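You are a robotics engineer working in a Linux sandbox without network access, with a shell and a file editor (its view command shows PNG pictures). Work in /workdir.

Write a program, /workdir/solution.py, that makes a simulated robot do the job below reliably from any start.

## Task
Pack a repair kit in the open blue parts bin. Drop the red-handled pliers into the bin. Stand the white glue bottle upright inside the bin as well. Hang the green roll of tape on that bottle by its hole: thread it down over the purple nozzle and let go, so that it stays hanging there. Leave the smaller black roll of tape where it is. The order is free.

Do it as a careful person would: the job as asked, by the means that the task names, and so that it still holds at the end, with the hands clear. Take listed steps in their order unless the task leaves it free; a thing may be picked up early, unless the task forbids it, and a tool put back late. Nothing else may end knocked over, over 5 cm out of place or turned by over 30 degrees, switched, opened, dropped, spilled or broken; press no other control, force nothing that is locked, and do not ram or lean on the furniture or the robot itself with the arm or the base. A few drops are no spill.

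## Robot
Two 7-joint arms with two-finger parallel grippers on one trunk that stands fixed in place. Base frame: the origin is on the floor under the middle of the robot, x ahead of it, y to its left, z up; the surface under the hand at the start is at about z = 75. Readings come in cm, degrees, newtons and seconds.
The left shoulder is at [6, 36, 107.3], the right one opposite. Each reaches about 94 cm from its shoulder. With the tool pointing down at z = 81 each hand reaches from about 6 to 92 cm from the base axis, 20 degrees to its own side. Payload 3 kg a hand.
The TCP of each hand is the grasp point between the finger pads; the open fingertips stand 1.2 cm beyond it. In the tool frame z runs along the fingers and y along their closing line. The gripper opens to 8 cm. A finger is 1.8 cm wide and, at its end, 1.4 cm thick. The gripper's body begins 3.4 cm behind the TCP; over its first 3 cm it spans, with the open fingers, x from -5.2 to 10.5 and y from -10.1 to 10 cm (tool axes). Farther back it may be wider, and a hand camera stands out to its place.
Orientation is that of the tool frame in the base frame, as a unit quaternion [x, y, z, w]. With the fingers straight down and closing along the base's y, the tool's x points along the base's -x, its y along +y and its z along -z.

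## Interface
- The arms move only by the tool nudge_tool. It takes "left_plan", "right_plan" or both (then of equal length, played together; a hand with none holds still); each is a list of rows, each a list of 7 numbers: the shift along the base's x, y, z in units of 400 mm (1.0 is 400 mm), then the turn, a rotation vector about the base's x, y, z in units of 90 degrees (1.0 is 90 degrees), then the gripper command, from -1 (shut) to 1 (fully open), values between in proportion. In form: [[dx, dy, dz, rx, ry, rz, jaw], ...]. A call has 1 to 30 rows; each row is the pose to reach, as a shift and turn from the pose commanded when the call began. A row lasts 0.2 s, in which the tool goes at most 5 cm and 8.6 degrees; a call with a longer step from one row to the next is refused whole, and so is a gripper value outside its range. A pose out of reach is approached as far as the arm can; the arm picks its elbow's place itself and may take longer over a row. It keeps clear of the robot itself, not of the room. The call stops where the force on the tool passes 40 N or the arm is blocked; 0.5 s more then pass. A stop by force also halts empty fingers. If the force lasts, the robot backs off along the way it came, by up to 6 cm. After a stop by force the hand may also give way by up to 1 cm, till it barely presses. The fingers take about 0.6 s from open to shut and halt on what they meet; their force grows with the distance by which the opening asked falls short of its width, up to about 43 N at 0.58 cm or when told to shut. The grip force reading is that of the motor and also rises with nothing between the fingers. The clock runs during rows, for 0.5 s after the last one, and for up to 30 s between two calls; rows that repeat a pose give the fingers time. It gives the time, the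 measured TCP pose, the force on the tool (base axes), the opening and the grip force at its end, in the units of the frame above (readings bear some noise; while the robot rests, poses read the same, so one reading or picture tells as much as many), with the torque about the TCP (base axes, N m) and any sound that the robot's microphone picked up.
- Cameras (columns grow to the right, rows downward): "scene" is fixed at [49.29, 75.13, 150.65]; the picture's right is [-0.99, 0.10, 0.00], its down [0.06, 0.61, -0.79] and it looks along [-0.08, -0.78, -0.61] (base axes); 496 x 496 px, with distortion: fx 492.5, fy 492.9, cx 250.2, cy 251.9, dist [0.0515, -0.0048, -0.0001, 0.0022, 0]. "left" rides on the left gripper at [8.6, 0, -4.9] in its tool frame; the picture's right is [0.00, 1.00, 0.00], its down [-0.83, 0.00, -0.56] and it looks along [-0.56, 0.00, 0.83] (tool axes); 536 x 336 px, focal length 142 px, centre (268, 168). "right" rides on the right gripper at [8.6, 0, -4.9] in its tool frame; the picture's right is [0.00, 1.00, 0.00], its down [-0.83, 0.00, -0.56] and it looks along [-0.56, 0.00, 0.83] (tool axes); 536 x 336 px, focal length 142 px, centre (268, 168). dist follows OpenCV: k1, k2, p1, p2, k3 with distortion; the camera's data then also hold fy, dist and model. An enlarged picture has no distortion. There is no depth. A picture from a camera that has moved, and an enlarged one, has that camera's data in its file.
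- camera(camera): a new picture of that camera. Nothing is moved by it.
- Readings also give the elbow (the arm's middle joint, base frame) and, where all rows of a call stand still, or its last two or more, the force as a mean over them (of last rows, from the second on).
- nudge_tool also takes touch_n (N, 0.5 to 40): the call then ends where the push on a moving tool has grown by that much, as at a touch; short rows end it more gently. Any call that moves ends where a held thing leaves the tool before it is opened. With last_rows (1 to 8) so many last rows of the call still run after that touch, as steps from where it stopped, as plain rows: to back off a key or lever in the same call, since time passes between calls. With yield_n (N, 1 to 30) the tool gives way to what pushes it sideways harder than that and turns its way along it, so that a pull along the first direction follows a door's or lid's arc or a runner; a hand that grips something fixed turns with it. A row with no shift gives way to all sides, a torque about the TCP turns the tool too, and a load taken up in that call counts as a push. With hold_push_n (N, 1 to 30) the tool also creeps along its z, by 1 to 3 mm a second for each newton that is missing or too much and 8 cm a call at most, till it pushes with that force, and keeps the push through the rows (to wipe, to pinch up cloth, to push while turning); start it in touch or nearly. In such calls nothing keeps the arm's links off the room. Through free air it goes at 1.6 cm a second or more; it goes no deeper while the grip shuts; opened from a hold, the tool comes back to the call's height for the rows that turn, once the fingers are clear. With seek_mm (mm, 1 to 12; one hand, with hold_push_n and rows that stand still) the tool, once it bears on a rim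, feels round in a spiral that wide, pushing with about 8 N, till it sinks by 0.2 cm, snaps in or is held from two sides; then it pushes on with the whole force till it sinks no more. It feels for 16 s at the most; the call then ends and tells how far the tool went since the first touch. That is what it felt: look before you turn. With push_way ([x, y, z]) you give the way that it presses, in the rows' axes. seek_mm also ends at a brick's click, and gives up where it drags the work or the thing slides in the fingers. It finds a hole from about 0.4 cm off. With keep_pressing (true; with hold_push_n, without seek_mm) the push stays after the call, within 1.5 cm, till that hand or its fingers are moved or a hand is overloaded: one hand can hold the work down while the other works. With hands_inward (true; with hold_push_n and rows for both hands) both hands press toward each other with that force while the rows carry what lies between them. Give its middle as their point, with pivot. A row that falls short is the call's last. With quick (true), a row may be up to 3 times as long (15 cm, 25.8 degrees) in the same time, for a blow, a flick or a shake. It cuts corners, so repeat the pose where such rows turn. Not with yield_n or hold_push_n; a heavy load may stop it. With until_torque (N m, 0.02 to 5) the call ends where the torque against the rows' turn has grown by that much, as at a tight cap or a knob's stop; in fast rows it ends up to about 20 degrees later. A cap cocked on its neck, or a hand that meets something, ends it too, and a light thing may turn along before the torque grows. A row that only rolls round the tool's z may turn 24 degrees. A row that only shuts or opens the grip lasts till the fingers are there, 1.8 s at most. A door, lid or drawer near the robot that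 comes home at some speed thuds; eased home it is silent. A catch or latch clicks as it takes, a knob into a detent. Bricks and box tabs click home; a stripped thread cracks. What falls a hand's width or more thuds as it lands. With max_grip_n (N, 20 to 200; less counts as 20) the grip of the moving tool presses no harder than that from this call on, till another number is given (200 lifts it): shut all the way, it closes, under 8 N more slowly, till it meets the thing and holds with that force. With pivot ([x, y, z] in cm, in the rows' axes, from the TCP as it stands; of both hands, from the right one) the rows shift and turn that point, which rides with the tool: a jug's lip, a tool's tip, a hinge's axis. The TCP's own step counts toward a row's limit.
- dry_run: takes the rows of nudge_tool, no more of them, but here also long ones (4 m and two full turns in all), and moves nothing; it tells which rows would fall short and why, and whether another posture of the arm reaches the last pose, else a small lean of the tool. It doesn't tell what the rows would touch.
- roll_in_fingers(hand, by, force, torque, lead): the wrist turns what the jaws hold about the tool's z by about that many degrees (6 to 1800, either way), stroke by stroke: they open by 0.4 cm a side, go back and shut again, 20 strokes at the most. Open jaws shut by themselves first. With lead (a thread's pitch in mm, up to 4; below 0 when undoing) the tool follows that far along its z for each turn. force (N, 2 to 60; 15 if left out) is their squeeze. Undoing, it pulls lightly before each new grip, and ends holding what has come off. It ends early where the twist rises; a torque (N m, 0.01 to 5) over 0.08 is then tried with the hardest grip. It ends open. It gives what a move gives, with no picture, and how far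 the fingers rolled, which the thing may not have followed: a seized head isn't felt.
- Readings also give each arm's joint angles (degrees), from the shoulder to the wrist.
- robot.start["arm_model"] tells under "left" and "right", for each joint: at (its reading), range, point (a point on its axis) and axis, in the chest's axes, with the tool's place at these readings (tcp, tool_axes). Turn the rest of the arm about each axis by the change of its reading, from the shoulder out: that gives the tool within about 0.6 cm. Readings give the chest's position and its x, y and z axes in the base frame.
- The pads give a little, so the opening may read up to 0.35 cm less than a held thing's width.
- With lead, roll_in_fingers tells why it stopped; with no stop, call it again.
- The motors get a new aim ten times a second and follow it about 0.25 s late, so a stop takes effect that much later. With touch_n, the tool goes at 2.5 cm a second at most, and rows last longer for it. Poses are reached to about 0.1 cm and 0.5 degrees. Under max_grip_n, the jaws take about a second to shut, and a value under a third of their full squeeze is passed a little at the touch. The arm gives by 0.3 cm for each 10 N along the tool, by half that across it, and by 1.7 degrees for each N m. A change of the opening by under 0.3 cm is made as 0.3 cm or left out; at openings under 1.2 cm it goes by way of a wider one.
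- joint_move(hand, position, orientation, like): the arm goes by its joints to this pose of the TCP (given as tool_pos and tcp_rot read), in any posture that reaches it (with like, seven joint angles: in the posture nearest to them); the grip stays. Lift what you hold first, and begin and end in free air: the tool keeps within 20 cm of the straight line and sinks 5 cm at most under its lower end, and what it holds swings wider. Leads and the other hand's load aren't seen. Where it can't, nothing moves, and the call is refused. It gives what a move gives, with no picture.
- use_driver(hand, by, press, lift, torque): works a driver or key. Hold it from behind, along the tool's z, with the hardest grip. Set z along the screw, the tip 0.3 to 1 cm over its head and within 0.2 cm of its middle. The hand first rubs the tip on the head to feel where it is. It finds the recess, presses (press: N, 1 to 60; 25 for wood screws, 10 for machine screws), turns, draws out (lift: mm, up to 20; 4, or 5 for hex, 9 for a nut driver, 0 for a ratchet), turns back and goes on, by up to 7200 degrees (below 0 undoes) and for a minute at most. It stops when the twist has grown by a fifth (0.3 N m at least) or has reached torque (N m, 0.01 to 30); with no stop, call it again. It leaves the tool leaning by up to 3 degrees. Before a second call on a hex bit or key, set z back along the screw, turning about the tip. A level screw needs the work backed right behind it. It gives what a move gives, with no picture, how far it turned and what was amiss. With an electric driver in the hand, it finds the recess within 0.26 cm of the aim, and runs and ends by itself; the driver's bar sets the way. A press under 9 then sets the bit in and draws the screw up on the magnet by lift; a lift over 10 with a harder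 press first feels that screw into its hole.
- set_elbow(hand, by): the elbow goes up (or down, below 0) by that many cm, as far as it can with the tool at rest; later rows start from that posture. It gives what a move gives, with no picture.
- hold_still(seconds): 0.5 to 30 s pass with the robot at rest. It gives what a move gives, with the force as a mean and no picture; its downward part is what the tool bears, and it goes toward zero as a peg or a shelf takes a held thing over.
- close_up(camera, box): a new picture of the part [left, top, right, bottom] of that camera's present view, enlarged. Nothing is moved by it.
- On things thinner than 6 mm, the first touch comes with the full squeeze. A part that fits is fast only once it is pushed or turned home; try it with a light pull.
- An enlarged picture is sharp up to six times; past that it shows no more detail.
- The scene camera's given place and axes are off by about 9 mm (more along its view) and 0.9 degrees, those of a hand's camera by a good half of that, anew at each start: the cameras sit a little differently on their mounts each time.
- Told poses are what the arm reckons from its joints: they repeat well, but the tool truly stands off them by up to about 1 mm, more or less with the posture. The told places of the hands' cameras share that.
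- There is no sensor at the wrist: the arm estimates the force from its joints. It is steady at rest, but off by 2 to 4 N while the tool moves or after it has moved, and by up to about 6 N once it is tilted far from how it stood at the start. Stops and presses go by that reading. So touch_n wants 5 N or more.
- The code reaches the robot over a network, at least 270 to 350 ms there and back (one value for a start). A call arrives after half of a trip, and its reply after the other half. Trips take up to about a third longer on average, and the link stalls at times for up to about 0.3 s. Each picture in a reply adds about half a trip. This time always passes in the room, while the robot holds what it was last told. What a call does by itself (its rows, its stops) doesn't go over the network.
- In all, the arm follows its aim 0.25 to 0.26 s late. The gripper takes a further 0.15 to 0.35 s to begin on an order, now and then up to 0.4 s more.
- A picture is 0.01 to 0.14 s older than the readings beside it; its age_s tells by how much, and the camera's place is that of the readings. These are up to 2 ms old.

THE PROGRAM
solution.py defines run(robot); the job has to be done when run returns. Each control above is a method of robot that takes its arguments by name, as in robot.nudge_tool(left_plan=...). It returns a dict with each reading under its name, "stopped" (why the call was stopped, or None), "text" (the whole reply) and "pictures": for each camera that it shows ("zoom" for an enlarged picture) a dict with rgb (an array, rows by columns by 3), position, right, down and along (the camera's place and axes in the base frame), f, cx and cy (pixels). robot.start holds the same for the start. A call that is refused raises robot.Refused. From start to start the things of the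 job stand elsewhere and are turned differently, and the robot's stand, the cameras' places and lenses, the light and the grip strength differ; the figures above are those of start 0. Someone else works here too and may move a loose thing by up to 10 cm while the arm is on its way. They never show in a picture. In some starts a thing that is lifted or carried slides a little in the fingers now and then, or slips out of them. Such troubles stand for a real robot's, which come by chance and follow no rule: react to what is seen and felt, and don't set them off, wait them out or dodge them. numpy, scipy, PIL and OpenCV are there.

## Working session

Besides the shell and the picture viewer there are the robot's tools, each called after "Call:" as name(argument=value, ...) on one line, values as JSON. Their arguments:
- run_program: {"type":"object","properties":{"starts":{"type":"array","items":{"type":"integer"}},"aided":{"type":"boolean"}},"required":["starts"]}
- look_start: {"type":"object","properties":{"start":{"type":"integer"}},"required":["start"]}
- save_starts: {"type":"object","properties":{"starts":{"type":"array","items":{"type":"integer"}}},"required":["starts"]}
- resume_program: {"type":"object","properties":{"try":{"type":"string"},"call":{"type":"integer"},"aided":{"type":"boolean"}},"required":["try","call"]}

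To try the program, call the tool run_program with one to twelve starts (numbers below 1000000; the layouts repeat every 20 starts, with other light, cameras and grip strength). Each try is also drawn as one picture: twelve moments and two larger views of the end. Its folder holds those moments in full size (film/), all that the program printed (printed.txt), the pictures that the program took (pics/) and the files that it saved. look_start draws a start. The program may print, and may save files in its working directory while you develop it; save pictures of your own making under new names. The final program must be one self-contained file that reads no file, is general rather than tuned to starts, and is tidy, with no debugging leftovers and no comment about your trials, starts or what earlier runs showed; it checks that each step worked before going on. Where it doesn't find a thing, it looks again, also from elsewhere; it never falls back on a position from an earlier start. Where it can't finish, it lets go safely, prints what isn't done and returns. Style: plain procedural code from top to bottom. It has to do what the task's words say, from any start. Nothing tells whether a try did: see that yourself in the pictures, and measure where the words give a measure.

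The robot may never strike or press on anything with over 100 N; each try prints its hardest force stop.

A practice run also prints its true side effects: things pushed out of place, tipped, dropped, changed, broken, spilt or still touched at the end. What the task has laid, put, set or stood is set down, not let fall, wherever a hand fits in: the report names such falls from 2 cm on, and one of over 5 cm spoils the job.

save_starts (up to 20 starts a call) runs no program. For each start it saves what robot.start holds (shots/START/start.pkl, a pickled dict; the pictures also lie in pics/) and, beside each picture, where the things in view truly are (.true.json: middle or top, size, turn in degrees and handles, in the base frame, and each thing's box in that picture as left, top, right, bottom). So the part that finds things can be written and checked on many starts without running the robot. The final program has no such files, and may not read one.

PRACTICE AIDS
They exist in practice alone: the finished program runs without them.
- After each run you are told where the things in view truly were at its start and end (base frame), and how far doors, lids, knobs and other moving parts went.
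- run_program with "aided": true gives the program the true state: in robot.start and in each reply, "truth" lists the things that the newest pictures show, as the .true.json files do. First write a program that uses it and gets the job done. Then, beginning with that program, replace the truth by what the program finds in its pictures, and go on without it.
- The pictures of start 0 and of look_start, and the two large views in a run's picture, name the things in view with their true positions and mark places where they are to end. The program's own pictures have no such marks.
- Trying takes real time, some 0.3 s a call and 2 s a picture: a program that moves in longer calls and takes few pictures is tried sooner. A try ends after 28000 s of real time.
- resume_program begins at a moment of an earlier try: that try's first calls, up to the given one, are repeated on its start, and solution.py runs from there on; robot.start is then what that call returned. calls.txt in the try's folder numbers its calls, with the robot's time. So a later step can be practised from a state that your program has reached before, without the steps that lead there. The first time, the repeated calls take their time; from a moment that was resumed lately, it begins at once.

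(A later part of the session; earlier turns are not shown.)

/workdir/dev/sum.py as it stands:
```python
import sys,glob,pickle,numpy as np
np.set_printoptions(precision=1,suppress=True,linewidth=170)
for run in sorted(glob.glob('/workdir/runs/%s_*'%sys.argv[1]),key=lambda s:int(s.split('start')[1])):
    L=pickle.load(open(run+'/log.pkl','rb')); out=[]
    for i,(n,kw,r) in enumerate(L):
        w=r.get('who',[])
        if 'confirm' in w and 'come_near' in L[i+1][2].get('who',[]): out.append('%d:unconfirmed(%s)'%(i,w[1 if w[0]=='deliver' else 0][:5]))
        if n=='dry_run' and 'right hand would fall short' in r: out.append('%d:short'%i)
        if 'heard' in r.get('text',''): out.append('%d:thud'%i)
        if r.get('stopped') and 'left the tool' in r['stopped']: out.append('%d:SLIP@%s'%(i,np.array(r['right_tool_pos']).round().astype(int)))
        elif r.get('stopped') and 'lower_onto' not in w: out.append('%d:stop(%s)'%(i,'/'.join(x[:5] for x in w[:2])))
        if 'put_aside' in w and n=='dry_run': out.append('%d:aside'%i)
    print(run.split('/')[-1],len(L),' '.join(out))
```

Call:
run_program(starts=[18,20,21,22,23,24,25,26,27,28,29,34], aided=true)

```text
start 18: the program ran to its end; ended at 335 s after 207 calls; force stops 0; side effects: none; picture: runs/014_start18/film.png
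truly, at the start (base frame, cm): pliers middle [84.9, -21.6, 75.6], turned -90.0 degrees; parts bin top [50.6, 1.7, 75.4], turned -171.0 degrees; glue bottle middle [38.2, -18.1, 83.7], turned -5.0 degrees; insulating tape middle [38.9, -26.5, 75.9], turned -18.0 degrees; brake knob middle [66.6, -27.6, 90.9], turned to -0.0 degrees (shut -120.0, open 120.0); steering rate knob middle [67.7, -25.7, 91.9], turned to -0.0 degrees (shut -120.0, open 120.0); throttle rate knob middle [69.4, -26.7, 91.9], turned to -0.0 degrees (shut -120.0, open 120.0); steering trim knob middle [68.9, -23.8, 92.9], turned to -0.0 degrees (shut -120.0, open 120.0); gold label pack middle [69.0, 23.0, 75.8], turned -90.0 degrees; bind loop middle [67.6, -6.2, 78.3]; green label pack middle [63.5, 23.0, 75.8], turned -90.0 degrees; parts bin middle [50.6, 1.7, 81.2], turned -171.0 degrees; red motor wire middle [74.1, -1.0, 76.5]; insulating tape roll middle [45.5, -45.0, 77.1], turned -90.0 degrees; throttle lead middle [69.7, -5.5, 77.5]; speed controller middle [72.5, -0.4, 75.6], turned -93.0 degrees
truly, at the end (base frame, cm): pliers middle [47.9, 4.4, 76.0], turned 9.0 degrees; parts bin top [50.6, 1.7, 75.4], turned -171.0 degrees; glue bottle middle [52.6, -4.2, 84.1], turned 36.0 degrees; insulating tape middle [52.8, -4.2, 88.4], turned -119.0 degrees; steering trim knob middle [68.9, -23.8, 92.9], turned to -0.0 degrees (shut -120.0, open 120.0); throttle trim knob middle [70.6, -24.8, 92.9], turned to -0.0 degrees (shut -120.0, open 120.0); steering rate knob middle [67.7, -25.7, 91.9], turned to -0.0 degrees (shut -120.0, open 120.0); throttle rate knob middle [69.4, -26.7, 91.9], turned to -0.0 degrees (shut -120.0, open 120.0); brake knob middle [66.6, -27.6, 90.9],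 turned to -0.0 degrees (shut -120.0, open 120.0); throttle trigger middle [71.9, -20.7, 87.1], turned to 0.0 degrees (shut 0.0, open 22.0); steering wheel middle [74.6, -22.5, 90.2], turned to -0.0 degrees (shut 0.0, open 35.0); transmitter middle [70.5, -23.1, 84.6], turned -121.0 degrees; bind loop middle [67.6, -6.2, 78.3]; parts bin middle [50.6, 1.7, 81.2], turned -171.0 degrees; throttle lead middle [69.7, -5.5, 77.5]; receiver middle [64.1, -6.7, 75.7], turned -78.0 degrees
truly, parts that move: brake knob turns from -120 (shut) to 120 (open) degrees: -0 at the start, -0 to -0 on the way, -0 at the end; steering rate knob turns from -120 (shut) to 120 (open) degrees: -0 at the start, -0 to -0 on the way, -0 at the end; throttle rate knob turns from -120 (shut) to 120 (open) degrees: -0 at the start, -0 to -0 on the way, -0 at the end; steering trim knob turns from -120 (shut) to 120 (open) degrees: -0 at the start, -0 to -0 on the way, -0 at the end; throttle trim knob turns from -120 (shut) to 120 (open) degrees: -0 at the start, -0 to -0 on the way, -0 at the end; steering wheel turns from 0 (shut) to 35 (open) degrees: -0 at the start, -0 to -0 on the way, -0 at the end; throttle trigger turns from 0 (shut) to 22 (open) degrees: 0 at the start, 0 to 0 on the way, 0 at the end; top amber parts case right latch turns from 0 (shut) to 90 (open) degrees: -0 at the start, -0 to -0 on the way, -0 at the end
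#62 Setback: the bottle slipped in the fingers
#85 Setback: the bottle slipped in the fingers
#105 Setback: the bottle slipped in the fingers
#128 Setback: the bottle slipped in the fingers

start 20: the program ran to its end; ended at 204 s after 120 calls; force stops 0; side effects: none; picture: runs/014_start20/film.png
truly, at the start (base frame, cm): pliers middle [79.9, -31.6, 75.6], turned -90.0 degrees; parts bin top [41.7, 14.8, 75.4], turned 173.0 degrees; glue bottle middle [53.0, -16.9, 83.7], turned -92.0 degrees; insulating tape middle [38.4, -25.8, 75.9], turned -35.0 degrees; steering trim knob middle [63.9, -33.8, 92.9], turned to -0.0 degrees (shut -120.0, open 120.0); steering rate knob middle [62.7, -35.7, 91.9], turned to -0.0 degrees (shut -120.0, open 120.0); brake knob middle [61.6, -37.6, 90.9], turned to -0.0 degrees (shut -120.0, open 120.0); steering wheel middle [69.6, -32.5, 90.2], turned to -0.0 degrees (shut 0.0, open 35.0); throttle trigger middle [66.9, -30.7, 87.1], turned to 0.0 degrees (shut 0.0, open 22.0); transmitter middle [65.5, -33.1, 84.6], turned -121.0 degrees; micro servo middle [97.1, 10.9, 97.9], turned -91.0 degrees; 34 mm spur gear middle [97.0, 5.2, 97.7], turned -89.0 degrees; gold label pack middle [64.0, 13.0, 75.8], turned -90.0 degrees; green label pack middle [58.5, 13.0, 75.8], turned -90.0 degrees; shock absorber middle [96.8, 0.0, 98.0], turned -2.0 degrees; load test key middle [75.7, 17.5, 77.8], slid to -0.0 (shut 0.0, open 0.2)
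truly, at the end (base frame, cm): pliers middle [40.4, 17.5, 76.0], turned 7.0 degrees; parts bin top [41.7, 14.8, 75.4], turned 173.0 degrees; glue bottle middle [43.5, 9.7, 84.1], turned -123.0 degrees; insulating tape middle [43.5, 9.7, 88.4], turned -145.0 degrees; parts bin middle [41.7, 14.8, 81.2], turned 173.0 degrees; green label pack middle [58.5, 13.0, 75.8], turned -90.0 degrees; pliers handle middle [44.0, 16.3, 76.0], turned to -0.0 degrees (shut 0.0, open 19.0); gold label pack middle [64.0, 13.0, 75.8], turned -90.0 degrees; green pack lead middle [58.5, 22.5, 75.3]; gold pack lead middle [64.0, 22.5, 75.3]; green pack plug middle [58.8, 28.0, 75.3], turned 4.0 degrees; gold pack plug middle [64.3, 28.0, 75.3], turned 4.0 degrees; load test key middle [75.7, 17.5, 77.8], slid to -0.0 (shut 0.0, open 0.2); speed controller middle [67.5, -10.4, 75.6], turned -93.0 degrees; pack checker middle [78.0, 17.5, 76.5], turned -90.0 degrees; red motor wire middle [69.1, -11.0, 76.5]
truly, parts that move: steering trim knob turns from -120 (shut) to 120 (open) degrees: -0 at the start, -0 to -0 on the way, -0 at the end; steering rate knob turns from -120 (shut) to 120 (open) degrees: -0 at the start, -0 to -0 on the way, -0 at the end; brake knob turns from -120 (shut) to 120 (open) degrees: -0 at the start, -0 to -0 on the way, -0 at the end; steering wheel turns from 0 (shut) to 35 (open) degrees: -0 at the start, -0 to -0 on the way, -0 at the end; throttle trigger turns from 0 (shut) to 22 (open) degrees: 0 at the start, 0 to 0 on the way, 0 at the end; load test key slides from 0 (shut) to 2 (open) mm: -0 at the start, -0 to -0 on the way, -0 at the end; top amber parts case right latch turns from 0 (shut) to 90 (open) degrees: -0 at the start, -0 to -0 on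 the way, -0 at the end; middle amber parts case right latch turns from 0 (shut) to 90 (open) degrees: -0 at the start, -0 to -0 on the way, -0 at the end

start 21: the program ran to its end; ended at 236 s after 150 calls; force stops 0; side effects: none; picture: runs/014_start21/film.png
truly, at the start (base frame, cm): pliers middle [79.9, -21.6, 75.6], turned -90.0 degrees; parts bin top [36.7, 8.6, 75.4], turned -136.0 degrees; glue bottle middle [43.4, -11.2, 83.7], turned -155.0 degrees; insulating tape middle [34.2, -29.2, 75.9], turned 67.0 degrees; brake knob middle [61.6, -27.6, 90.9], turned to -0.0 degrees (shut -120.0, open 120.0); steering rate knob middle [62.7, -25.7, 91.9], turned to -0.0 degrees (shut -120.0, open 120.0); steering trim knob middle [63.9, -23.8, 92.9], turned to -0.0 degrees (shut -120.0, open 120.0); throttle rate knob middle [64.4, -26.7, 91.9], turned to -0.0 degrees (shut -120.0, open 120.0); throttle trim knob middle [65.6, -24.8, 92.9], turned to -0.0 degrees (shut -120.0, open 120.0); steering wheel middle [69.6, -22.5, 90.2], turned to -0.0 degrees (shut 0.0, open 35.0); parts bin middle [36.7, 8.6, 81.2], turned -136.0 degrees; transmitter middle [65.5, -23.1, 84.6], turned -121.0 degrees; insulating tape roll middle [40.5, -41.9, 77.1], turned -90.0 degrees
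truly, at the end (base frame, cm): pliers middle [39.9, 7.8, 76.0], turned -10.0 degrees; parts bin top [36.8, 8.7, 75.4], turned -135.0 degrees; glue bottle middle [32.7, 11.2, 84.1], turned 165.0 degrees; insulating tape middle [32.8, 11.3, 88.4], turned 57.0 degrees; parts bin middle [36.8, 8.7, 81.2], turned -135.0 degrees; pliers handle middle [43.5, 8.9, 76.0], turned to -0.0 degrees (shut 0.0, open 19.0); green label pack middle [58.5, 23.0, 75.8], turned -90.0 degrees; gold label pack middle [64.0, 23.0, 75.8], turned -90.0 degrees; green pack lead middle [58.5, 32.5, 75.3]; bind loop middle [62.6, -6.2, 78.3]; receiver middle [59.1, -6.7, 75.7], turned -78.0 degrees; throttle lead middle [64.7, -5.5, 77.5]; gold pack lead middle [64.0, 32.5, 75.3]; green pack plug middle [58.8, 38.0, 75.3], turned 4.0 degrees; speed controller middle [67.5, -0.4, 75.6], turned -93.0 degrees; servo lead middle [62.7, -8.4, 76.1]
truly, parts that move: brake knob turns from -120 (shut) to 120 (open) degrees: -0 at the start, -0 to -0 on the way, -0 at the end; steering rate knob turns from -120 (shut) to 120 (open) degrees: -0 at the start, -0 to -0 on the way, -0 at the end; steering trim knob turns from -120 (shut) to 120 (open) degrees: -0 at the start, -0 to -0 on the way, -0 at the end; throttle rate knob turns from -120 (shut) to 120 (open) degrees: -0 at the start, -0 to -0 on the way, -0 at the end; throttle trim knob turns from -120 (shut) to 120 (open) degrees: -0 at the start, -0 to -0 on the way, -0 at the end; steering wheel turns from 0 (shut) to 35 (open) degrees: -0 at the start, -0 to -0 on the way, -0 at the end; throttle trigger turns from 0 (shut) to 22 (open) degrees: 0 at the start, 0 to 0 on the way, 0 at the end; top amber parts case right latch turns from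 0 (shut) to 90 (open) degrees: -0 at the start, -0 to -0 on the way, -0 at the end
#37 Setback: the pliers slipped in the fingers
#94 Setback: the tape slipped in the fingers

start 22: the program ran to its end; ended at 217 s after 129 calls; force stops 0; side effects: none; picture: runs/014_start22/film.png
truly, at the start (base frame, cm): pliers middle [79.9, -26.6, 75.6], turned -90.0 degrees; parts bin top [40.4, 8.6, 75.4], turned 68.0 degrees; glue bottle middle [44.5, -20.4, 83.7], turned 162.0 degrees; insulating tape middle [30.8, -35.0, 75.9], turned -57.0 degrees; throttle trim knob middle [65.6, -29.7, 92.9], turned to -0.0 degrees (shut -120.0, open 120.0); insulating tape roll middle [40.5, -55.5, 77.1], turned -90.0 degrees; steering wheel middle [69.6, -27.5, 90.2], turned to -0.0 degrees (shut 0.0, open 35.0); transmitter middle [65.5, -28.0, 84.6], turned -121.0 degrees; throttle trigger middle [66.9, -25.6, 87.1], turned to 0.0 degrees (shut 0.0, open 22.0); fresh cell middle [60.0, -59.1, 75.9], turned -90.0 degrees; fresh cell middle [60.0, -61.0, 75.9], turned -90.0 degrees; fresh cell middle [60.0, -62.9, 75.9], turned -90.0 degrees; cell tray middle [60.0, -62.0, 75.9], turned -90.0 degrees; fresh cell middle [60.0, -64.8, 75.9], turned -90.0 degrees; top amber parts case right latch middle [82.5, -60.3, 91.1], turned to -0.0 degrees (shut 0.0, open 90.0); parts bin middle [40.4, 8.6, 81.2], turned 68.0 degrees
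truly, at the end (base frame, cm): pliers middle [37.6, 7.6, 76.0], turned 90.0 degrees; parts bin top [40.4, 8.6, 75.4], turned 68.0 degrees; glue bottle middle [46.5, 9.3, 84.1], turned 162.0 degrees; insulating tape middle [46.5, 9.2, 88.4], turned 19.0 degrees; parts bin middle [40.4, 8.6, 81.2], turned 68.0 degrees; green label pack middle [58.5, 18.0, 75.8], turned -90.0 degrees; pliers handle middle [39.3, 11.0, 76.0], turned to -0.0 degrees (shut 0.0, open 19.0); gold label pack middle [64.0, 18.0, 75.8], turned -90.0 degrees; green pack lead middle [58.4, 27.5, 75.3]; gold pack lead middle [63.9, 27.5, 75.3]; gold pack plug middle [64.3, 33.0, 75.3], turned 4.0 degrees; load test key middle [75.7, 22.5, 77.8], slid to -0.0 (shut 0.0, open 0.2); bind loop middle [62.6, -11.2, 78.3]; speed controller middle [67.5, -5.4, 75.6], turned -93.0 degrees; bind plug middle [60.8, -11.3, 76.7], turned -78.0 degrees; throttle lead middle [64.7, -10.5, 77.5]
truly, parts that move: throttle trim knob turns from -120 (shut) to 120 (open) degrees: -0 at the start, -0 to -0 on the way, -0 at the end; steering wheel turns from 0 (shut) to 35 (open) degrees: -0 at the start, -0 to -0 on the way, -0 at the end; throttle trigger turns from 0 (shut) to 22 (open) degrees: 0 at the start, 0 to 0 on the way, 0 at the end; top amber parts case right latch turns from 0 (shut) to 90 (open) degrees: -0 at the start, -0 to -0 on the way, -0 at the end; middle amber parts case right latch turns from 0 (shut) to 90 (open) degrees: -0 at the start, -0 to -0 on the way, -0 at the end; card flap turns from -15 (shut) to 120 (open) degrees: -0 at the start, -0 to -0 on the way, -0 at the end; top amber parts case lid turns from 0 (shut) to 115 (open) degrees: -0 at the start, -0 to -0 on the way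, -0 at the end; upper clear parts case left latch turns from 0 (shut) to 90 (open) degrees: -0 at the start, -0 to -0 on the way, -0 at the end

start 23: the program ran to its end; ended at 209 s after 120 calls; force stops 0; side effects: none; picture: runs/014_start23/film.png
truly, at the start (base frame, cm): pliers middle [79.9, -26.6, 75.6], turned -90.0 degrees; parts bin top [40.0, 31.5, 75.4], turned 15.0 degrees; glue bottle middle [52.6, -5.9, 83.7], turned -170.0 degrees; insulating tape middle [51.0, -15.3, 75.9], turned 20.0 degrees; steering trim knob middle [63.9, -28.8, 92.9], turned to -0.0 degrees (shut -120.0, open 120.0); steering wheel middle [69.6, -27.5, 90.2], turned to -0.0 degrees (shut 0.0, open 35.0); throttle trigger middle [66.9, -25.7, 87.1], turned to 0.0 degrees (shut 0.0, open 22.0); transmitter middle [65.5, -28.1, 84.6], turned -121.0 degrees; green pack lead middle [58.5, 27.5, 75.3]; green label pack middle [58.5, 18.0, 75.8], turned -90.0 degrees; gold pack lead middle [64.0, 27.5, 75.3]; gold label pack middle [64.0, 18.0, 75.8], turned -90.0 degrees; green pack plug middle [58.8, 33.0, 75.3], turned 4.0 degrees; gold pack plug middle [64.3, 33.0, 75.3], turned 4.0 degrees; parts bin middle [40.0, 31.5, 81.2], turned 15.0 degrees; load test key middle [75.7, 22.5, 77.8], slid to -0.0 (shut 0.0, open 0.2)
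truly, at the end (base frame, cm): pliers middle [37.5, 33.3, 76.0], turned 34.0 degrees; parts bin top [40.0, 31.5, 75.4], turned 15.0 degrees; glue bottle middle [44.3, 27.0, 84.1], turned 110.0 degrees; insulating tape middle [44.4, 27.1, 88.4], turned -10.0 degrees; parts bin middle [40.0, 31.5, 81.2], turned 15.0 degrees; green label pack middle [58.5, 18.0, 75.8], turned -90.0 degrees; green pack lead middle [58.5, 27.5, 75.3]; pliers handle middle [41.3, 33.7, 76.0], turned to -0.0 degrees (shut 0.0, open 19.0); green pack plug middle [58.8, 33.0, 75.3], turned 4.0 degrees; gold label pack middle [64.0, 18.0, 75.8], turned -90.0 degrees; gold pack lead middle [64.0, 27.5, 75.3]; gold pack plug middle [64.3, 33.0, 75.3], turned 4.0 degrees; charger start key middle [76.9, 37.3, 80.0], slid to -0.0 (shut 0.0, open 0.2); pack checker middle [78.0, 22.5, 76.5], turned -90.0 degrees; charge current dial middle [76.9, 41.8, 80.6], turned to -0.0 degrees (shut -60.0, open 60.0); pack charger middle [79.5, 38.0, 77.6], turned -90.0 degrees
truly, parts that move: steering trim knob turns from -120 (shut) to 120 (open) degrees: -0 at the start, -0 to -0 on the way, -0 at the end; steering wheel turns from 0 (shut) to 35 (open) degrees: -0 at the start, -0 to -0 on the way, -0 at the end; throttle trigger turns from 0 (shut) to 22 (open) degrees: 0 at the start, 0 to 0 on the way, 0 at the end; load test key slides from 0 (shut) to 2 (open) mm: -0 at the start, -0 to -0 on the way, -0 at the end; right cabinet top row last drawer slides from 0 (shut) to 105 (open) mm: 0 at the start, 0 to 0 on the way, 0 at the end; top amber parts case right latch turns from 0 (shut) to 90 (open) degrees: -0 at the start, -0 to -0 on the way, -0 at the end; card flap turns from -15 (shut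) to 120 (open) degrees: -0 at the start, -0 to -0 on the way, -0 at the end; middle amber parts case right latch turns from 0 (shut) to 90 (open) degrees: -0 at the start, -0 to -0 on the way, -0 at the end

start 24: the program ran to its end; ended at 265 s after 170 calls; force stops 0; side effects: none; picture: runs/014_start24/film.png
truly, at the start (base frame, cm): pliers middle [79.9, -21.6, 75.6], turned -90.0 degrees; parts bin top [41.4, 21.1, 75.4], turned 48.0 degrees; glue bottle middle [43.9, -3.4, 83.7], turned 9.0 degrees; insulating tape middle [32.0, -13.8, 75.9], turned -148.0 degrees; steering wheel middle [69.6, -22.5, 90.2], turned to -0.0 degrees (shut 0.0, open 35.0); throttle trigger middle [66.9, -20.6, 87.1], turned to 0.0 degrees (shut 0.0, open 22.0); transmitter middle [65.5, -23.0, 84.6], turned -121.0 degrees; parts bin middle [41.4, 21.1, 81.2], turned 48.0 degrees; green label pack middle [58.5, 23.0, 75.8], turned -90.0 degrees; green pack lead middle [58.4, 32.5, 75.3]; gold label pack middle [64.0, 23.0, 75.8], turned -90.0 degrees; green pack plug middle [58.8, 38.0, 75.3], turned 4.0 degrees; gold pack lead middle [63.9, 32.5, 75.3]; bind loop middle [62.6, -6.2, 78.3]; gold pack plug middle [64.3, 38.0, 75.3], turned 4.0 degrees; micro servo middle [97.8, -13.0, 97.9], turned -93.0 degrees
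truly, at the end (base frame, cm): pliers middle [41.2, 17.0, 76.0], turned 66.0 degrees; parts bin top [41.4, 21.1, 75.4], turned 48.0 degrees; glue bottle middle [38.3, 25.7, 84.1], turned 53.0 degrees; insulating tape middle [38.4, 25.8, 88.4], turned 139.0 degrees; parts bin middle [41.4, 21.1, 81.2], turned 48.0 degrees; pliers handle middle [44.1, 19.4, 76.0], turned to -0.0 degrees (shut 0.0, open 19.0); green label pack middle [58.5, 23.0, 75.8], turned -90.0 degrees; green pack lead middle [58.4, 32.5, 75.3]; gold label pack middle [64.0, 23.0, 75.8], turned -90.0 degrees; green pack plug middle [58.8, 38.0, 75.3], turned 4.0 degrees; gold pack lead middle [63.9, 32.5, 75.3]; gold pack plug middle [64.3, 38.0, 75.3], turned 4.0 degrees; load test key middle [75.7, 27.5, 77.8], slid to -0.0 (shut 0.0, open 0.2); pack checker middle [78.0, 27.5, 76.5], turned -90.0 degrees; speed controller middle [67.5, -0.4, 75.6], turned -93.0 degrees; throttle lead middle [64.7, -5.5, 77.5]
truly, parts that move: steering wheel turns from 0 (shut) to 35 (open) degrees: -0 at the start, -0 to -0 on the way, -0 at the end; throttle trigger turns from 0 (shut) to 22 (open) degrees: 0 at the start, 0 to 0 on the way, 0 at the end; top amber parts case right latch turns from 0 (shut) to 90 (open) degrees: -0 at the start, -0 to -0 on the way, -0 at the end; middle amber parts case right latch turns from 0 (shut) to 90 (open) degrees: -0 at the start, -0 to -0 on the way, -0 at the end; card flap turns from -15 (shut) to 120 (open) degrees: -0 at the start, -0 to -0 on the way, -0 at the end; top amber parts case lid turns from 0 (shut) to 115 (open) degrees: -0 at the start, -0 to -0 on the way, -0 at the end; upper clear parts case left latch turns from 0 (shut) to 90 (open) degrees: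 -0 at the start, -0 to -0 on the way, -0 at the end; pliers handle turns from 0 (shut) to 19 (open) degrees: -0 at the start, -0 to -0 on the way, -0 at the end
#39 Setback: the pliers slipped in the fingers
#96 Setback: the tape slipped in the fingers
#135 Setback: the tape caught on the cap

start 25: the program ran to its end; ended at 375 s after 210 calls; force stops 0; side effects: none; picture: runs/014_start25/film.png
truly, at the start (base frame, cm): pliers middle [74.9, -26.6, 75.6], turned -90.0 degrees; parts bin top [38.7, 19.9, 75.4], turned -89.0 degrees; glue bottle middle [47.1, -30.3, 83.7], turned -109.0 degrees; insulating tape middle [47.1, -41.3, 75.9], turned 52.0 degrees; steering wheel middle [64.6, -27.5, 90.2], turned to -0.0 degrees (shut 0.0, open 35.0); transmitter middle [60.5, -28.0, 84.6], turned -121.0 degrees; parts bin middle [38.7, 19.9, 81.2], turned -89.0 degrees; top amber parts case right latch middle [77.5, -60.3, 91.1], turned to -0.0 degrees (shut 0.0, open 90.0); middle amber parts case right latch middle [77.3, -60.3, 85.3], turned to -0.0 degrees (shut 0.0, open 90.0); card flap middle [71.9, -48.3, 76.8], turned to -0.0 degrees (shut -15.0, open 120.0); fresh cell middle [55.0, -59.1, 75.9], turned -90.0 degrees; insulating tape roll middle [35.5, -46.5, 77.1], turned -90.0 degrees; upper clear parts case left latch middle [89.9, -36.8, 88.7], turned to -0.0 degrees (shut 0.0, open 90.0); green header card middle [71.6, -48.8, 75.0], turned -90.0 degrees; green label pack middle [53.5, 18.0, 75.8], turned -90.0 degrees; fresh cell middle [55.0, -61.0, 75.9], turned -90.0 degrees
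truly, at the end (base frame, cm): pliers middle [41.7, 20.8, 76.0], turned -49.0 degrees; parts bin top [38.7, 19.9, 75.4], turned -89.0 degrees; glue bottle middle [33.4, 22.2, 84.1], turned -6.0 degrees; insulating tape middle [33.5, 22.2, 88.4], turned 135.0 degrees; parts bin middle [38.7, 19.9, 81.2], turned -89.0 degrees; pliers handle middle [42.6, 17.2, 76.0], turned to -0.0 degrees (shut 0.0, open 19.0); green pack lead middle [53.4, 27.5, 75.3]; green pack plug middle [53.8, 33.0, 75.3], turned 4.0 degrees; green label pack middle [53.5, 18.0, 75.8], turned -90.0 degrees; gold pack lead middle [58.9, 27.5, 75.3]; gold pack plug middle [59.3, 33.0, 75.3], turned 4.0 degrees; gold label pack middle [59.0, 18.0, 75.8], turned -90.0 degrees
truly, parts that move: steering wheel turns from 0 (shut) to 35 (open) degrees: -0 at the start, -0 to -0 on the way, -0 at the end; top amber parts case right latch turns from 0 (shut) to 90 (open) degrees: -0 at the start, -0 to -0 on the way, -0 at the end; middle amber parts case right latch turns from 0 (shut) to 90 (open) degrees: -0 at the start, -0 to -0 on the way, -0 at the end; card flap turns from -15 (shut) to 120 (open) degrees: -0 at the start, -0 to -0 on the way, -0 at the end; upper clear parts case left latch turns from 0 (shut) to 90 (open) degrees: -0 at the start, -0 to -0 on the way, -0 at the end; pliers handle turns from 0 (shut) to 19 (open) degrees: -0 at the start, -0 to -0 on the way, -0 at the end; throttle trigger turns from 0 (shut) to 22 (open) degrees: 0 at the start, 0 to 0 on the way, 0 at the end; top amber parts case lid turns from 0 (shut) to 115 (open) degrees: -0 at the start, -0 to -0 on the way, -0 at the end
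#31 Setback: the fingers met something beside the pliers
#52 Setback: the pliers slipped in the fingers
#73 Setback: the pliers slipped in the fingers
#121 Setback: the bottle slipped in the fingers

start 26: the program ran to its end; ended at 230 s after 142 calls; force stops 0; side effects: none; picture: runs/014_start26/film.png
truly, at the start (base frame, cm): pliers middle [74.9, -21.6, 75.6], turned -90.0 degrees; parts bin top [36.9, 5.6, 75.4], turned 173.0 degrees; glue bottle middle [45.9, -18.9, 83.7], turned 123.0 degrees; insulating tape middle [41.1, -33.1, 75.9], turned 33.0 degrees; brake knob middle [56.6, -27.6, 90.9], turned to -0.0 degrees (shut -120.0, open 120.0); steering rate knob middle [57.7, -25.7, 91.9], turned to -0.0 degrees (shut -120.0, open 120.0); throttle rate knob middle [59.4, -26.7, 91.9], turned to -0.0 degrees (shut -120.0, open 120.0); steering trim knob middle [58.9, -23.8, 92.9], turned to -0.0 degrees (shut -120.0, open 120.0); throttle trim knob middle [60.6, -24.8, 92.9], turned to -0.0 degrees (shut -120.0, open 120.0); steering wheel middle [64.6, -22.5, 90.2], turned to -0.0 degrees (shut 0.0, open 35.0); transmitter middle [60.5, -23.1, 84.6], turned -121.0 degrees; parts bin middle [36.9, 5.6, 81.2], turned 173.0 degrees; insulating tape roll middle [35.5, -41.5, 77.1], turned -90.0 degrees
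truly, at the end (base frame, cm): pliers middle [37.2, 8.6, 76.0], turned 39.0 degrees; parts bin top [36.9, 5.6, 75.4], turned 173.0 degrees; glue bottle middle [34.1, 1.9, 84.1], turned 103.0 degrees; insulating tape middle [34.1, 1.9, 88.4], turned 34.0 degrees; parts bin middle [36.9, 5.6, 81.2], turned 173.0 degrees; pliers handle middle [40.8, 9.5, 76.0], turned to -0.0 degrees (shut 0.0, open 19.0); receiver middle [54.1, -6.7, 75.7], turned -78.0 degrees; throttle lead middle [59.7, -5.5, 77.5]; steering trim knob middle [58.9, -23.8, 92.9], turned to -0.0 degrees (shut -120.0, open 120.0); servo lead middle [57.7, -8.4, 76.1]; steering servo middle [55.3, -10.6, 75.7], turned -68.0 degrees; speed controller middle [62.5, -0.4, 75.6], turned -93.0 degrees; green label pack middle [53.5, 23.0, 75.8], turned -90.0 degrees; steering rate knob middle [57.7, -25.7, 91.9], turned to -0.0 degrees (shut -120.0, open 120.0); throttle trim knob middle [60.6, -24.8, 92.9], turned to -0.0 degrees (shut -120.0, open 120.0); red motor wire middle [64.1, -1.0, 76.5]
truly, parts that move: brake knob turns from -120 (shut) to 120 (open) degrees: -0 at the start, -0 to -0 on the way, -0 at the end; steering rate knob turns from -120 (shut) to 120 (open) degrees: -0 at the start, -0 to -0 on the way, -0 at the end; throttle rate knob turns from -120 (shut) to 120 (open) degrees: -0 at the start, -0 to -0 on the way, -0 at the end; steering trim knob turns from -120 (shut) to 120 (open) degrees: -0 at the start, -0 to -0 on the way, -0 at the end; throttle trim knob turns from -120 (shut) to 120 (open) degrees: -0 at the start, -0 to -0 on the way, -0 at the end; steering wheel turns from 0 (shut) to 35 (open) degrees: -0 at the start, -0 to -0 on the way, -0 at the end; throttle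 trigger turns from 0 (shut) to 22 (open) degrees: 0 at the start, 0 to 0 on the way, 0 at the end; top amber parts case right latch turns from 0 (shut) to 90 (open) degrees: -0 at the start, -0 to -0 on the way, -0 at the end
#36 Setback: the pliers slipped in the fingers
#62 Setback: the pliers slipped in the fingers

start 27: the program ran to its end; ended at 207 s after 120 calls; force stops 0; side effects: none; picture: runs/014_start27/film.png
truly, at the start (base frame, cm): pliers middle [79.9, -31.6, 75.6], turned -90.0 degrees; parts bin top [41.8, 15.2, 75.4], turned 139.0 degrees; glue bottle middle [52.7, -31.5, 83.7], turned -65.0 degrees; insulating tape middle [49.7, -42.8, 75.9], turned 125.0 degrees; insulating tape roll middle [40.5, -47.5, 77.1], turned -90.0 degrees; transmitter middle [65.5, -33.0, 84.6], turned -121.0 degrees; steering wheel middle [69.6, -32.5, 90.2], turned to -0.0 degrees (shut 0.0, open 35.0); throttle trigger middle [66.9, -30.6, 87.1], turned to 0.0 degrees (shut 0.0, open 22.0); parts bin middle [41.8, 15.2, 81.2], turned 139.0 degrees; green label pack middle [58.5, 13.0, 75.8], turned -90.0 degrees; gold label pack middle [64.0, 13.0, 75.8], turned -90.0 degrees; green pack lead middle [58.4, 22.5, 75.3]; gold pack lead middle [63.9, 22.5, 75.3]; load test key middle [75.7, 17.5, 77.8], slid to -0.0 (shut 0.0, open 0.2); green pack plug middle [58.8, 28.0, 75.3], turned 4.0 degrees; micro servo middle [97.1, 10.9, 97.9], turned -91.0 degrees
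truly, at the end (base frame, cm): pliers middle [42.8, 18.9, 76.0], turned -36.0 degrees; parts bin top [41.8, 15.2, 75.4], turned 139.0 degrees; glue bottle middle [40.4, 10.5, 84.1], turned 36.0 degrees; insulating tape middle [40.4, 10.5, 88.4], turned 125.0 degrees; parts bin middle [41.8, 15.2, 81.2], turned 139.0 degrees; pliers handle middle [44.5, 15.6, 76.0], turned to -0.0 degrees (shut 0.0, open 19.0); green label pack middle [58.5, 13.0, 75.8], turned -90.0 degrees; gold label pack middle [64.0, 13.0, 75.8], turned -90.0 degrees; green pack lead middle [58.4, 22.5, 75.3]; gold pack lead middle [63.9, 22.5, 75.3]; green pack plug middle [58.8, 28.0, 75.3], turned 4.0 degrees; gold pack plug middle [64.3, 28.0, 75.3], turned 4.0 degrees; load test key middle [75.7, 17.5, 77.8], slid to -0.0 (shut 0.0, open 0.2); speed controller middle [67.5, -10.4, 75.6], turned -93.0 degrees; throttle lead middle [64.7, -15.5, 77.5]; receiver middle [59.1, -16.7, 75.7], turned -78.0 degrees
truly, parts that move: steering wheel turns from 0 (shut) to 35 (open) degrees: -0 at the start, -0 to -0 on the way, -0 at the end; throttle trigger turns from 0 (shut) to 22 (open) degrees: 0 at the start, 0 to 0 on the way, 0 at the end; load test key slides from 0 (shut) to 2 (open) mm: -0 at the start, -0 to -0 on the way, -0 at the end; card flap turns from -15 (shut) to 120 (open) degrees: -0 at the start, -0 to -0 on the way, -0 at the end; top amber parts case right latch turns from 0 (shut) to 90 (open) degrees: -0 at the start, -0 to -0 on the way, -0 at the end; middle amber parts case right latch turns from 0 (shut) to 90 (open) degrees: -0 at the start, -0 to -0 on the way, -0 at the end; bottom amber parts case right latch turns from 0 (shut) to 90 (open) degrees: -0 at the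 start, -0 to -0 on the way, -0 at the end; top amber parts case lid turns from 0 (shut) to 115 (open) degrees: -0 at the start, -0 to -0 on the way, -0 at the end

start 28: the program ran to its end; ended at 203 s after 122 calls; force stops 0; side effects: none; picture: runs/014_start28/film.png
truly, at the start (base frame, cm): pliers middle [84.9, -21.6, 75.6], turned -90.0 degrees; parts bin top [43.5, 13.5, 75.4], turned -25.0 degrees; glue bottle middle [42.3, -8.6, 83.7], turned 179.0 degrees; insulating tape middle [50.9, -20.6, 75.9], turned 18.0 degrees; transmitter middle [70.5, -23.0, 84.6], turned -121.0 degrees; steering wheel middle [74.6, -22.5, 90.2], turned to -0.0 degrees (shut 0.0, open 35.0); throttle trigger middle [71.9, -20.6, 87.1], turned to 0.0 degrees (shut 0.0, open 22.0); insulating tape roll middle [39.0, -34.0, 77.1], turned -90.0 degrees; steering servo middle [65.3, -10.5, 75.7], turned -68.0 degrees; bind loop middle [67.6, -6.2, 78.3]; receiver middle [64.1, -6.7, 75.7], turned -78.0 degrees; servo lead middle [67.7, -8.4, 76.1]; parts bin middle [43.5, 13.5, 81.2], turned -25.0 degrees; throttle lead middle [69.7, -5.5, 77.5]; spare bind loop middle [71.9, -9.3, 75.1]; switch box middle [70.8, -6.9, 75.4], turned -74.0 degrees
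truly, at the end (base frame, cm): pliers middle [43.2, 17.0, 76.0], turned -33.0 degrees; parts bin top [43.5, 13.5, 75.4], turned -25.0 degrees; glue bottle middle [42.4, 8.0, 84.1], turned 99.0 degrees; insulating tape middle [42.4, 8.0, 88.4], turned -31.0 degrees; parts bin middle [43.5, 13.5, 81.2], turned -25.0 degrees; pliers handle middle [45.1, 13.7, 76.0], turned to -0.0 degrees (shut 0.0, open 19.0); bind loop middle [67.6, -6.2, 78.3]; receiver middle [64.1, -6.7, 75.7], turned -78.0 degrees; throttle lead middle [69.7, -5.5, 77.5]; green label pack middle [63.5, 23.0, 75.8], turned -90.0 degrees; servo lead middle [67.7, -8.4, 76.1]; steering servo middle [65.3, -10.5, 75.7], turned -68.0 degrees; speed controller middle [72.5, -0.4, 75.6], turned -93.0 degrees; red motor wire middle [74.1, -0.9, 76.5]; switch box middle [70.8, -6.9, 75.4], turned -74.0 degrees; throttle trigger middle [71.9, -20.6, 87.1], turned to 0.0 degrees (shut 0.0, open 22.0)
truly, parts that move: steering wheel turns from 0 (shut) to 35 (open) degrees: -0 at the start, -0 to -0 on the way, -0 at the end; throttle trigger turns from 0 (shut) to 22 (open) degrees: 0 at the start, 0 to 0 on the way, 0 at the end; top amber parts case right latch turns from 0 (shut) to 90 (open) degrees: -0 at the start, -0 to -0 on the way, -0 at the end; middle amber parts case right latch turns from 0 (shut) to 90 (open) degrees: -0 at the start, -0 to -0 on the way, -0 at the end; pliers handle turns from 0 (shut) to 19 (open) degrees: -0 at the start, -0 to -0 on the way, -0 at the end; upper clear parts case left latch turns from 0 (shut) to 90 (open) degrees: -0 at the start, -0 to -0 on the way, -0 at the end; card flap turns from -15 (shut) to 120 (open) degrees: -0 at the start, -0 to -0 on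 the way, -0 at the end; lower clear parts case left latch turns from 0 (shut) to 90 (open) degrees: -0 at the start, -0 to -0 on the way, -0 at the end

start 29: the program ran to its end; ended at 240 s after 144 calls; force stops 0; side effects: none; picture: runs/014_start29/film.png
truly, at the start (base frame, cm): pliers middle [79.9, -31.6, 75.6], turned -90.0 degrees; parts bin top [40.9, 13.7, 75.4], turned 22.0 degrees; glue bottle middle [42.8, -15.6, 83.7], turned 21.0 degrees; insulating tape middle [33.6, -35.6, 75.9], turned 109.0 degrees; steering trim knob middle [63.9, -33.8, 92.9], turned to -0.0 degrees (shut -120.0, open 120.0); steering rate knob middle [62.8, -35.7, 91.9], turned to -0.0 degrees (shut -120.0, open 120.0); throttle trim knob middle [65.6, -34.7, 92.9], turned to -0.0 degrees (shut -120.0, open 120.0); brake knob middle [61.6, -37.6, 90.9], turned to -0.0 degrees (shut -120.0, open 120.0); throttle rate knob middle [64.4, -36.7, 91.9], turned to -0.0 degrees (shut -120.0, open 120.0); steering wheel middle [69.6, -32.5, 90.2], turned to -0.0 degrees (shut 0.0, open 35.0); throttle trigger middle [66.9, -30.6, 87.1], turned to 0.0 degrees (shut 0.0, open 22.0); transmitter middle [65.5, -33.0, 84.6], turned -121.0 degrees; shock absorber middle [96.5, 17.8, 98.0], turned 5.0 degrees; shock absorber middle [97.2, 16.0, 98.0], turned -2.0 degrees; micro servo middle [97.1, 10.9, 97.9], turned -91.0 degrees; gold label pack middle [64.0, 13.0, 75.8], turned -90.0 degrees
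truly, at the end (base frame, cm): pliers middle [40.6, 17.0, 76.0], turned 150.0 degrees; parts bin top [40.9, 13.7, 75.4], turned 22.0 degrees; glue bottle middle [44.3, 8.1, 84.1], turned 21.0 degrees; insulating tape middle [44.3, 8.0, 88.4], turned 106.0 degrees; parts bin middle [40.9, 13.7, 81.2], turned 22.0 degrees; green label pack middle [58.5, 13.0, 75.8], turned -90.0 degrees; gold label pack middle [64.0, 13.0, 75.8], turned -90.0 degrees; green pack lead middle [58.4, 22.5, 75.3]; pliers handle middle [36.8, 17.2, 76.0], turned to -0.0 degrees (shut 0.0, open 19.0); gold pack lead middle [63.9, 22.5, 75.3]; load test key middle [75.7, 17.5, 77.8], slid to -0.0 (shut 0.0, open 0.2); bind loop middle [62.6, -16.2, 78.3]; speed controller middle [67.5, -10.4, 75.6], turned -93.0 degrees; red motor wire middle [69.1, -10.9, 76.5]; throttle lead middle [64.7, -15.5, 77.5]; receiver middle [59.1, -16.7, 75.7], turned -78.0 degrees
truly, parts that move: steering trim knob turns from -120 (shut) to 120 (open) degrees: -0 at the start, -0 to -0 on the way, -0 at the end; steering rate knob turns from -120 (shut) to 120 (open) degrees: -0 at the start, -0 to -0 on the way, -0 at the end; throttle trim knob turns from -120 (shut) to 120 (open) degrees: -0 at the start, -0 to -0 on the way, -0 at the end; brake knob turns from -120 (shut) to 120 (open) degrees: -0 at the start, -0 to -0 on the way, -0 at the end; throttle rate knob turns from -120 (shut) to 120 (open) degrees: -0 at the start, -0 to -0 on the way, -0 at the end; steering wheel turns from 0 (shut) to 35 (open) degrees: -0 at the start, -0 to -0 on the way, -0 at the end; throttle trigger turns from 0 (shut) to 22 (open) degrees: 0 at the start, 0 to 0 on the way, 0 at the end; card flap turns from -15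 (shut) to 120 (open) degrees: -0 at the start, -0 to -0 on the way, -0 at the end
#37 Setback: the pliers slipped in the fingers

start 34: the program ran to its end; ended at 250 s after 142 calls; force stops 0; side effects: none; picture: runs/014_start34/film.png
truly, at the start (base frame, cm): pliers middle [84.9, -21.6, 75.6], turned -90.0 degrees; parts bin top [46.1, 20.9, 75.4], turned 82.0 degrees; glue bottle middle [56.7, 1.4, 83.7], turned 19.0 degrees; insulating tape middle [54.3, -15.4, 75.9], turned -38.0 degrees; parts bin middle [46.1, 20.9, 81.2], turned 82.0 degrees; steering wheel middle [74.6, -22.5, 90.2], turned to -0.0 degrees (shut 0.0, open 35.0); throttle trigger middle [71.9, -20.7, 87.1], turned to 0.0 degrees (shut 0.0, open 22.0); transmitter middle [70.5, -23.1, 84.6], turned -121.0 degrees; green label pack middle [63.5, 23.0, 75.8], turned -90.0 degrees; green pack lead middle [63.5, 32.5, 75.3]; gold label pack middle [69.0, 23.0, 75.8], turned -90.0 degrees; green pack plug middle [63.8, 38.0, 75.3], turned 4.0 degrees; gold pack lead middle [69.0, 32.5, 75.3]; bind loop middle [67.6, -6.2, 78.3]; gold pack plug middle [69.3, 38.0, 75.3], turned 4.0 degrees; steering servo middle [65.3, -10.6, 75.7], turned -68.0 degrees
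truly, at the end (base frame, cm): pliers middle [49.4, 23.7, 76.0], turned -90.0 degrees; parts bin top [46.1, 20.9, 75.4], turned 82.0 degrees; glue bottle middle [41.0, 20.5, 84.1], turned -12.0 degrees; insulating tape middle [41.0, 20.6, 88.4], turned -38.0 degrees; parts bin middle [46.1, 20.9, 81.2], turned 82.0 degrees; pliers handle middle [47.8, 20.3, 76.0], turned to -0.0 degrees (shut 0.0, open 19.0); green label pack middle [63.5, 23.0, 75.8], turned -90.0 degrees; green pack lead middle [63.5, 32.5, 75.3]; gold label pack middle [69.0, 23.0, 75.8], turned -90.0 degrees; gold pack lead middle [69.0, 32.5, 75.3]; receiver middle [64.1, -6.7, 75.7], turned -78.0 degrees; throttle lead middle [69.7, -5.5, 77.5]; speed controller middle [72.5, -0.4, 75.6], turned -93.0 degrees
truly, parts that move: steering wheel turns from 0 (shut) to 35 (open) degrees: -0 at the start, -0 to -0 on the way, -0 at the end; throttle trigger turns from 0 (shut) to 22 (open) degrees: 0 at the start, 0 to 0 on the way, 0 at the end; top amber parts case right latch turns from 0 (shut) to 90 (open) degrees: -0 at the start, -0 to -0 on the way, -0 at the end; card flap turns from -15 (shut) to 120 (open) degrees: -0 at the start, -0 to -0 on the way, -0 at the end; middle amber parts case right latch turns from 0 (shut) to 90 (open) degrees: -0 at the start, -0 to -0 on the way, -0 at the end; pliers handle turns from 0 (shut) to 19 (open) degrees: -0 at the start, -0 to -0 on the way, -0 at the end; upper clear parts case left latch turns from 0 (shut) to 90 (open) degrees: -0 at the start, -0 to -0 on the way, -0 at the end; lower clear parts case left latch turns from 0 (shut) to 90 (open) degrees: -0 at the start, -0 to -0 on the way, -0 at the end
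#33 Setback: the fingers met something beside the pliers
```

```bash
cd /workdir; python3 dev/sum.py 014; python3 dev/sh.py 014_start24 120 150 | cut -c1-210;  python3 dev/sh.py 014_start25 24 33 | cut -c1-210; python3 dev/sh.py 014_start34 26 50 | cut -c1-210
```

```text
014_start18 208 60:SLIP@[ 39 -18  95] 83:SLIP@[ 41 -15 101] 103:SLIP@[ 40 -16  96] 126:SLIP@[ 41 -15 103]
014_start20 121 
014_start21 151 35:SLIP@[44  4 95] 36:thud 92:SLIP@[ 34 -15  83]
014_start22 130 97:unconfirmed(hang_)
014_start23 121 
014_start24 171 37:thud 37:SLIP@[43 20 93] 94:SLIP@[35  4 86] 133:stop(deliv/hang_) 138:unconfirmed(hang_)
014_start25 211 30:stop(pick_/go) 50:SLIP@[ 72 -37  83] 71:SLIP@[ 77 -36  82] 119:SLIP@[ 47 -30  97] 178:unconfirmed(hang_)
014_start26 143 34:thud 34:SLIP@[ 73 -28  99] 60:thud 60:SLIP@[37  9 88]
014_start27 121 
014_start28 123 
014_start29 145 35:thud 35:SLIP@[ 76 -34  99]
014_start34 143 32:stop(pick_/go)
120 nud pick_u/come_n/travel  t195 [ 34.3  -0.4 105. ] [25 12  0] w8.00 Fz-1
121 nud pick_u/come_n/go  t198 [35.2 -0.1 80.5] [24 12  0] w8.00 Fz1
123 nud pick_u/go  t200 [35.1 -0.1 80.5] [25 12  0] w8.00 Fz0 tape=[34.37, -0.44, 75.95]t0
124 nud pick_u/go  t203 [34.4 -0.4 76.5] [25 12  0] w8.00 Fz1
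125 nud pick_u/set_ja  t205 [34.4 -0.4 76.5] [25 12  0] w6.02 Fz1
126 nud pick_u/back_o/go  t207 [35.1 -0.1 82.1] [24 12  0] w6.02 Fz-1 held=[-0.1, -0.04, 0.53]
127 dry delive/hang_t/come_n  T:tape[35.1 -0.2 81.5] y163 t0
128 nud delive/hang_t/come_n  t211 [37.3 17.  95.8] [ 5 12  0] w5.98 Fz-1
129 clo delive/hang_t/come_n  T:tape[37.1 16.9 95.2] y139 t1
130 clo delive/hang_t/measur  bottle=[38.53, 25.98, 89.18]t0
131 nud delive/hang_t/come_o  t214 [38.6 25.9 96.9] [ 5 12  0] w5.98 Fz-2 held=[0.02, -0.02, 0.56]
132 nud delive/hang_t/go  t217 [38.7 26.1 92.4] [ 5 12  0] w5.98 Fz0
133 nud delive/hang_t/go  t219 [38.7 26.1 91.9] [ 5 12  0] w5.96 Fz0 STOP ose now lies on the row's line, as far along as the tool got
134 clo delive/hang_t/measur  T:tape[38.6 26.1 91.3] y139 t0 PRINT ['Setback: the tape caught on the cap']
135 nud delive/back_o/go  t221 [38.6 26.  97.5] [ 5 12  0] w5.96 Fz-1 held=[0.01, -0.01, 0.56]
136 dry delive/hang_t/come_n  T:tape[38.5 25.9 96.9] y139 t1
137 nud delive/hang_t/come_n  t224 [32.1 19.8 95.7] [ 5 11  0] w5.96 Fz-2
138 clo delive/hang_t/come_n  T:tape[31.9 19.8 95.1] y139 t0
139 nud delive/hang_t/come_n  t227 [ 37.1  25.8 105. ] [ 5 11  0] w5.96 Fz-1
140 cam delive/hang_t/come_n  T:tape[ 36.9  25.7 104.4] y139 t0
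142 nud delive/hang_t/come_n  t230 [ 45.9  23.8 105. ] [-15  11   0] w5.96 Fz-0
143 cam delive/hang_t/come_n  T:tape[ 45.8  23.8 104.5] y119 t0
145 dry delive/hang_t/come_n  bottle=[38.44, 25.8, 89.18]t0
146 nud delive/hang_t/come_n  t234 [ 47.3  23.4 100. ] [ 5 12  0] w5.96 Fz1
147 clo delive/hang_t/come_n  T:tape[47.1 23.4 99.4] y139 t0
148 clo delive/hang_t/measur  bottle=[38.35, 25.87, 89.18]t0
149 nud delive/hang_t/come_o  t237 [38.4 25.8 97. ] [ 5 12  0] w5.96 Fz0 held=[0.03, 0.04, 0.55]
150 nud delive/hang_t/go  t240 [38.5 25.9 92.3] [ 5 12  0] w5.96 Fz0
25 dry pick_u/come_n/first_  pliers=[70.98, -26.3, 75.6]t0
26 nud pick_u/come_n/travel  t50 [ 77.5 -31.  105. ] [-54  14   0] w2.59 Fz-0
27 nud pick_u/come_n/go  t54 [ 74.6 -32.5  80.1] [-54  28   0] w2.59 Fz0
29 nud pick_u/go  t56 [ 74.5 -32.4  80.1] [-55  28   0] w2.59 Fz0 pliers=[71.0, -26.23, 75.6]t0
30 nud pick_u/go  t59 [ 73.6 -31.1  77.3] [-56  28   0] w2.59 Fz1 STOP ose now lies on the row's line, as far along as the tool got PRINT ['Setback: the fingers met something beside the pliers']
31 nud free_h/back_o/go  t63 [ 77.5 -31.1 104.9] [-54  14   0] w2.59 Fz0
32 nud inspec/locate/look_c  t67 [ 37.   20.3 105. ] [-14  15   0] w7.99 Fz0
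33 cam inspec/locate/look_c  T:pliers[ 74.1 -31.1  75.6] y-118 t0
26 dry pick_u/come_n/first_  pliers=[80.85, -21.17, 75.6]t0
27 nud pick_u/come_n/travel  t52 [ 76.5 -28.8 105. ] [51  7  0] w2.62 Fz0
28 nud pick_u/come_n/travel  t57 [ 83.2 -35.  105. ] [-68   0   0] w2.62 Fz0
29 nud pick_u/come_n/go  t60 [ 83.4 -27.8  80.4] [-68  28   8] w2.62 Fz0
31 nud pick_u/go  t62 [ 83.4 -27.8  80.4] [-68  28   8] w2.62 Fz-0 pliers=[80.8, -21.13, 75.6]t0
32 nud pick_u/go  t65 [ 83.2 -26.3  78. ] [-68  28   8] w2.62 Fz2 STOP ose now lies on the row's line, as far along as the tool got PRINT ['Setback: the fingers met something beside the pliers']
33 nud free_h/back_o/go  t68 [ 83.1 -35.  104.9] [-68   0   0] w2.62 Fz-0
34 nud inspec/locate/look_c  t73 [ 44.3  21.4 105. ] [-18  15   0] w8.00 Fz-1
35 cam inspec/locate/look_c  T:pliers[ 84.7 -27.3  75.6] y-134 t0
36 nud inspec/locate/look_c  t76 [ 52.9  18.7 105.1] [-18  15   0] w8.00 Fz0
38 clo inspec/pliers/close_  bin=[46.15, 20.8, 75.0]t0
39 nud pick_u/locate/look_c  t81 [ 66.1  -4.  104.9] [82 15  0] w2.66 Fz-1
40 nud pick_u/locate/look_c  t85 [ 86.3 -23.2 105.1] [-179   15    0] w2.66 Fz1
43 nud pick_u/locate/look_c  t88 [ 76.9 -25.9 105. ] [161  15   0] w2.66 Fz-1
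46 dry pick_u/come_n/first_  pliers=[82.26, -24.15, 75.6]t0
47 nud pick_u/come_n/travel  t94 [ 70.9 -29.1 105. ] [32 22  0] w2.66 Fz-1
48 nud pick_u/come_n/travel  t98 [ 80.8 -30.6 105.1] [-89  28   0] w2.66 Fz-1
49 nud pick_u/come_n/go  t102 [ 80.7 -32.5  80. ] [-89  28   0] w2.66 Fz1
```

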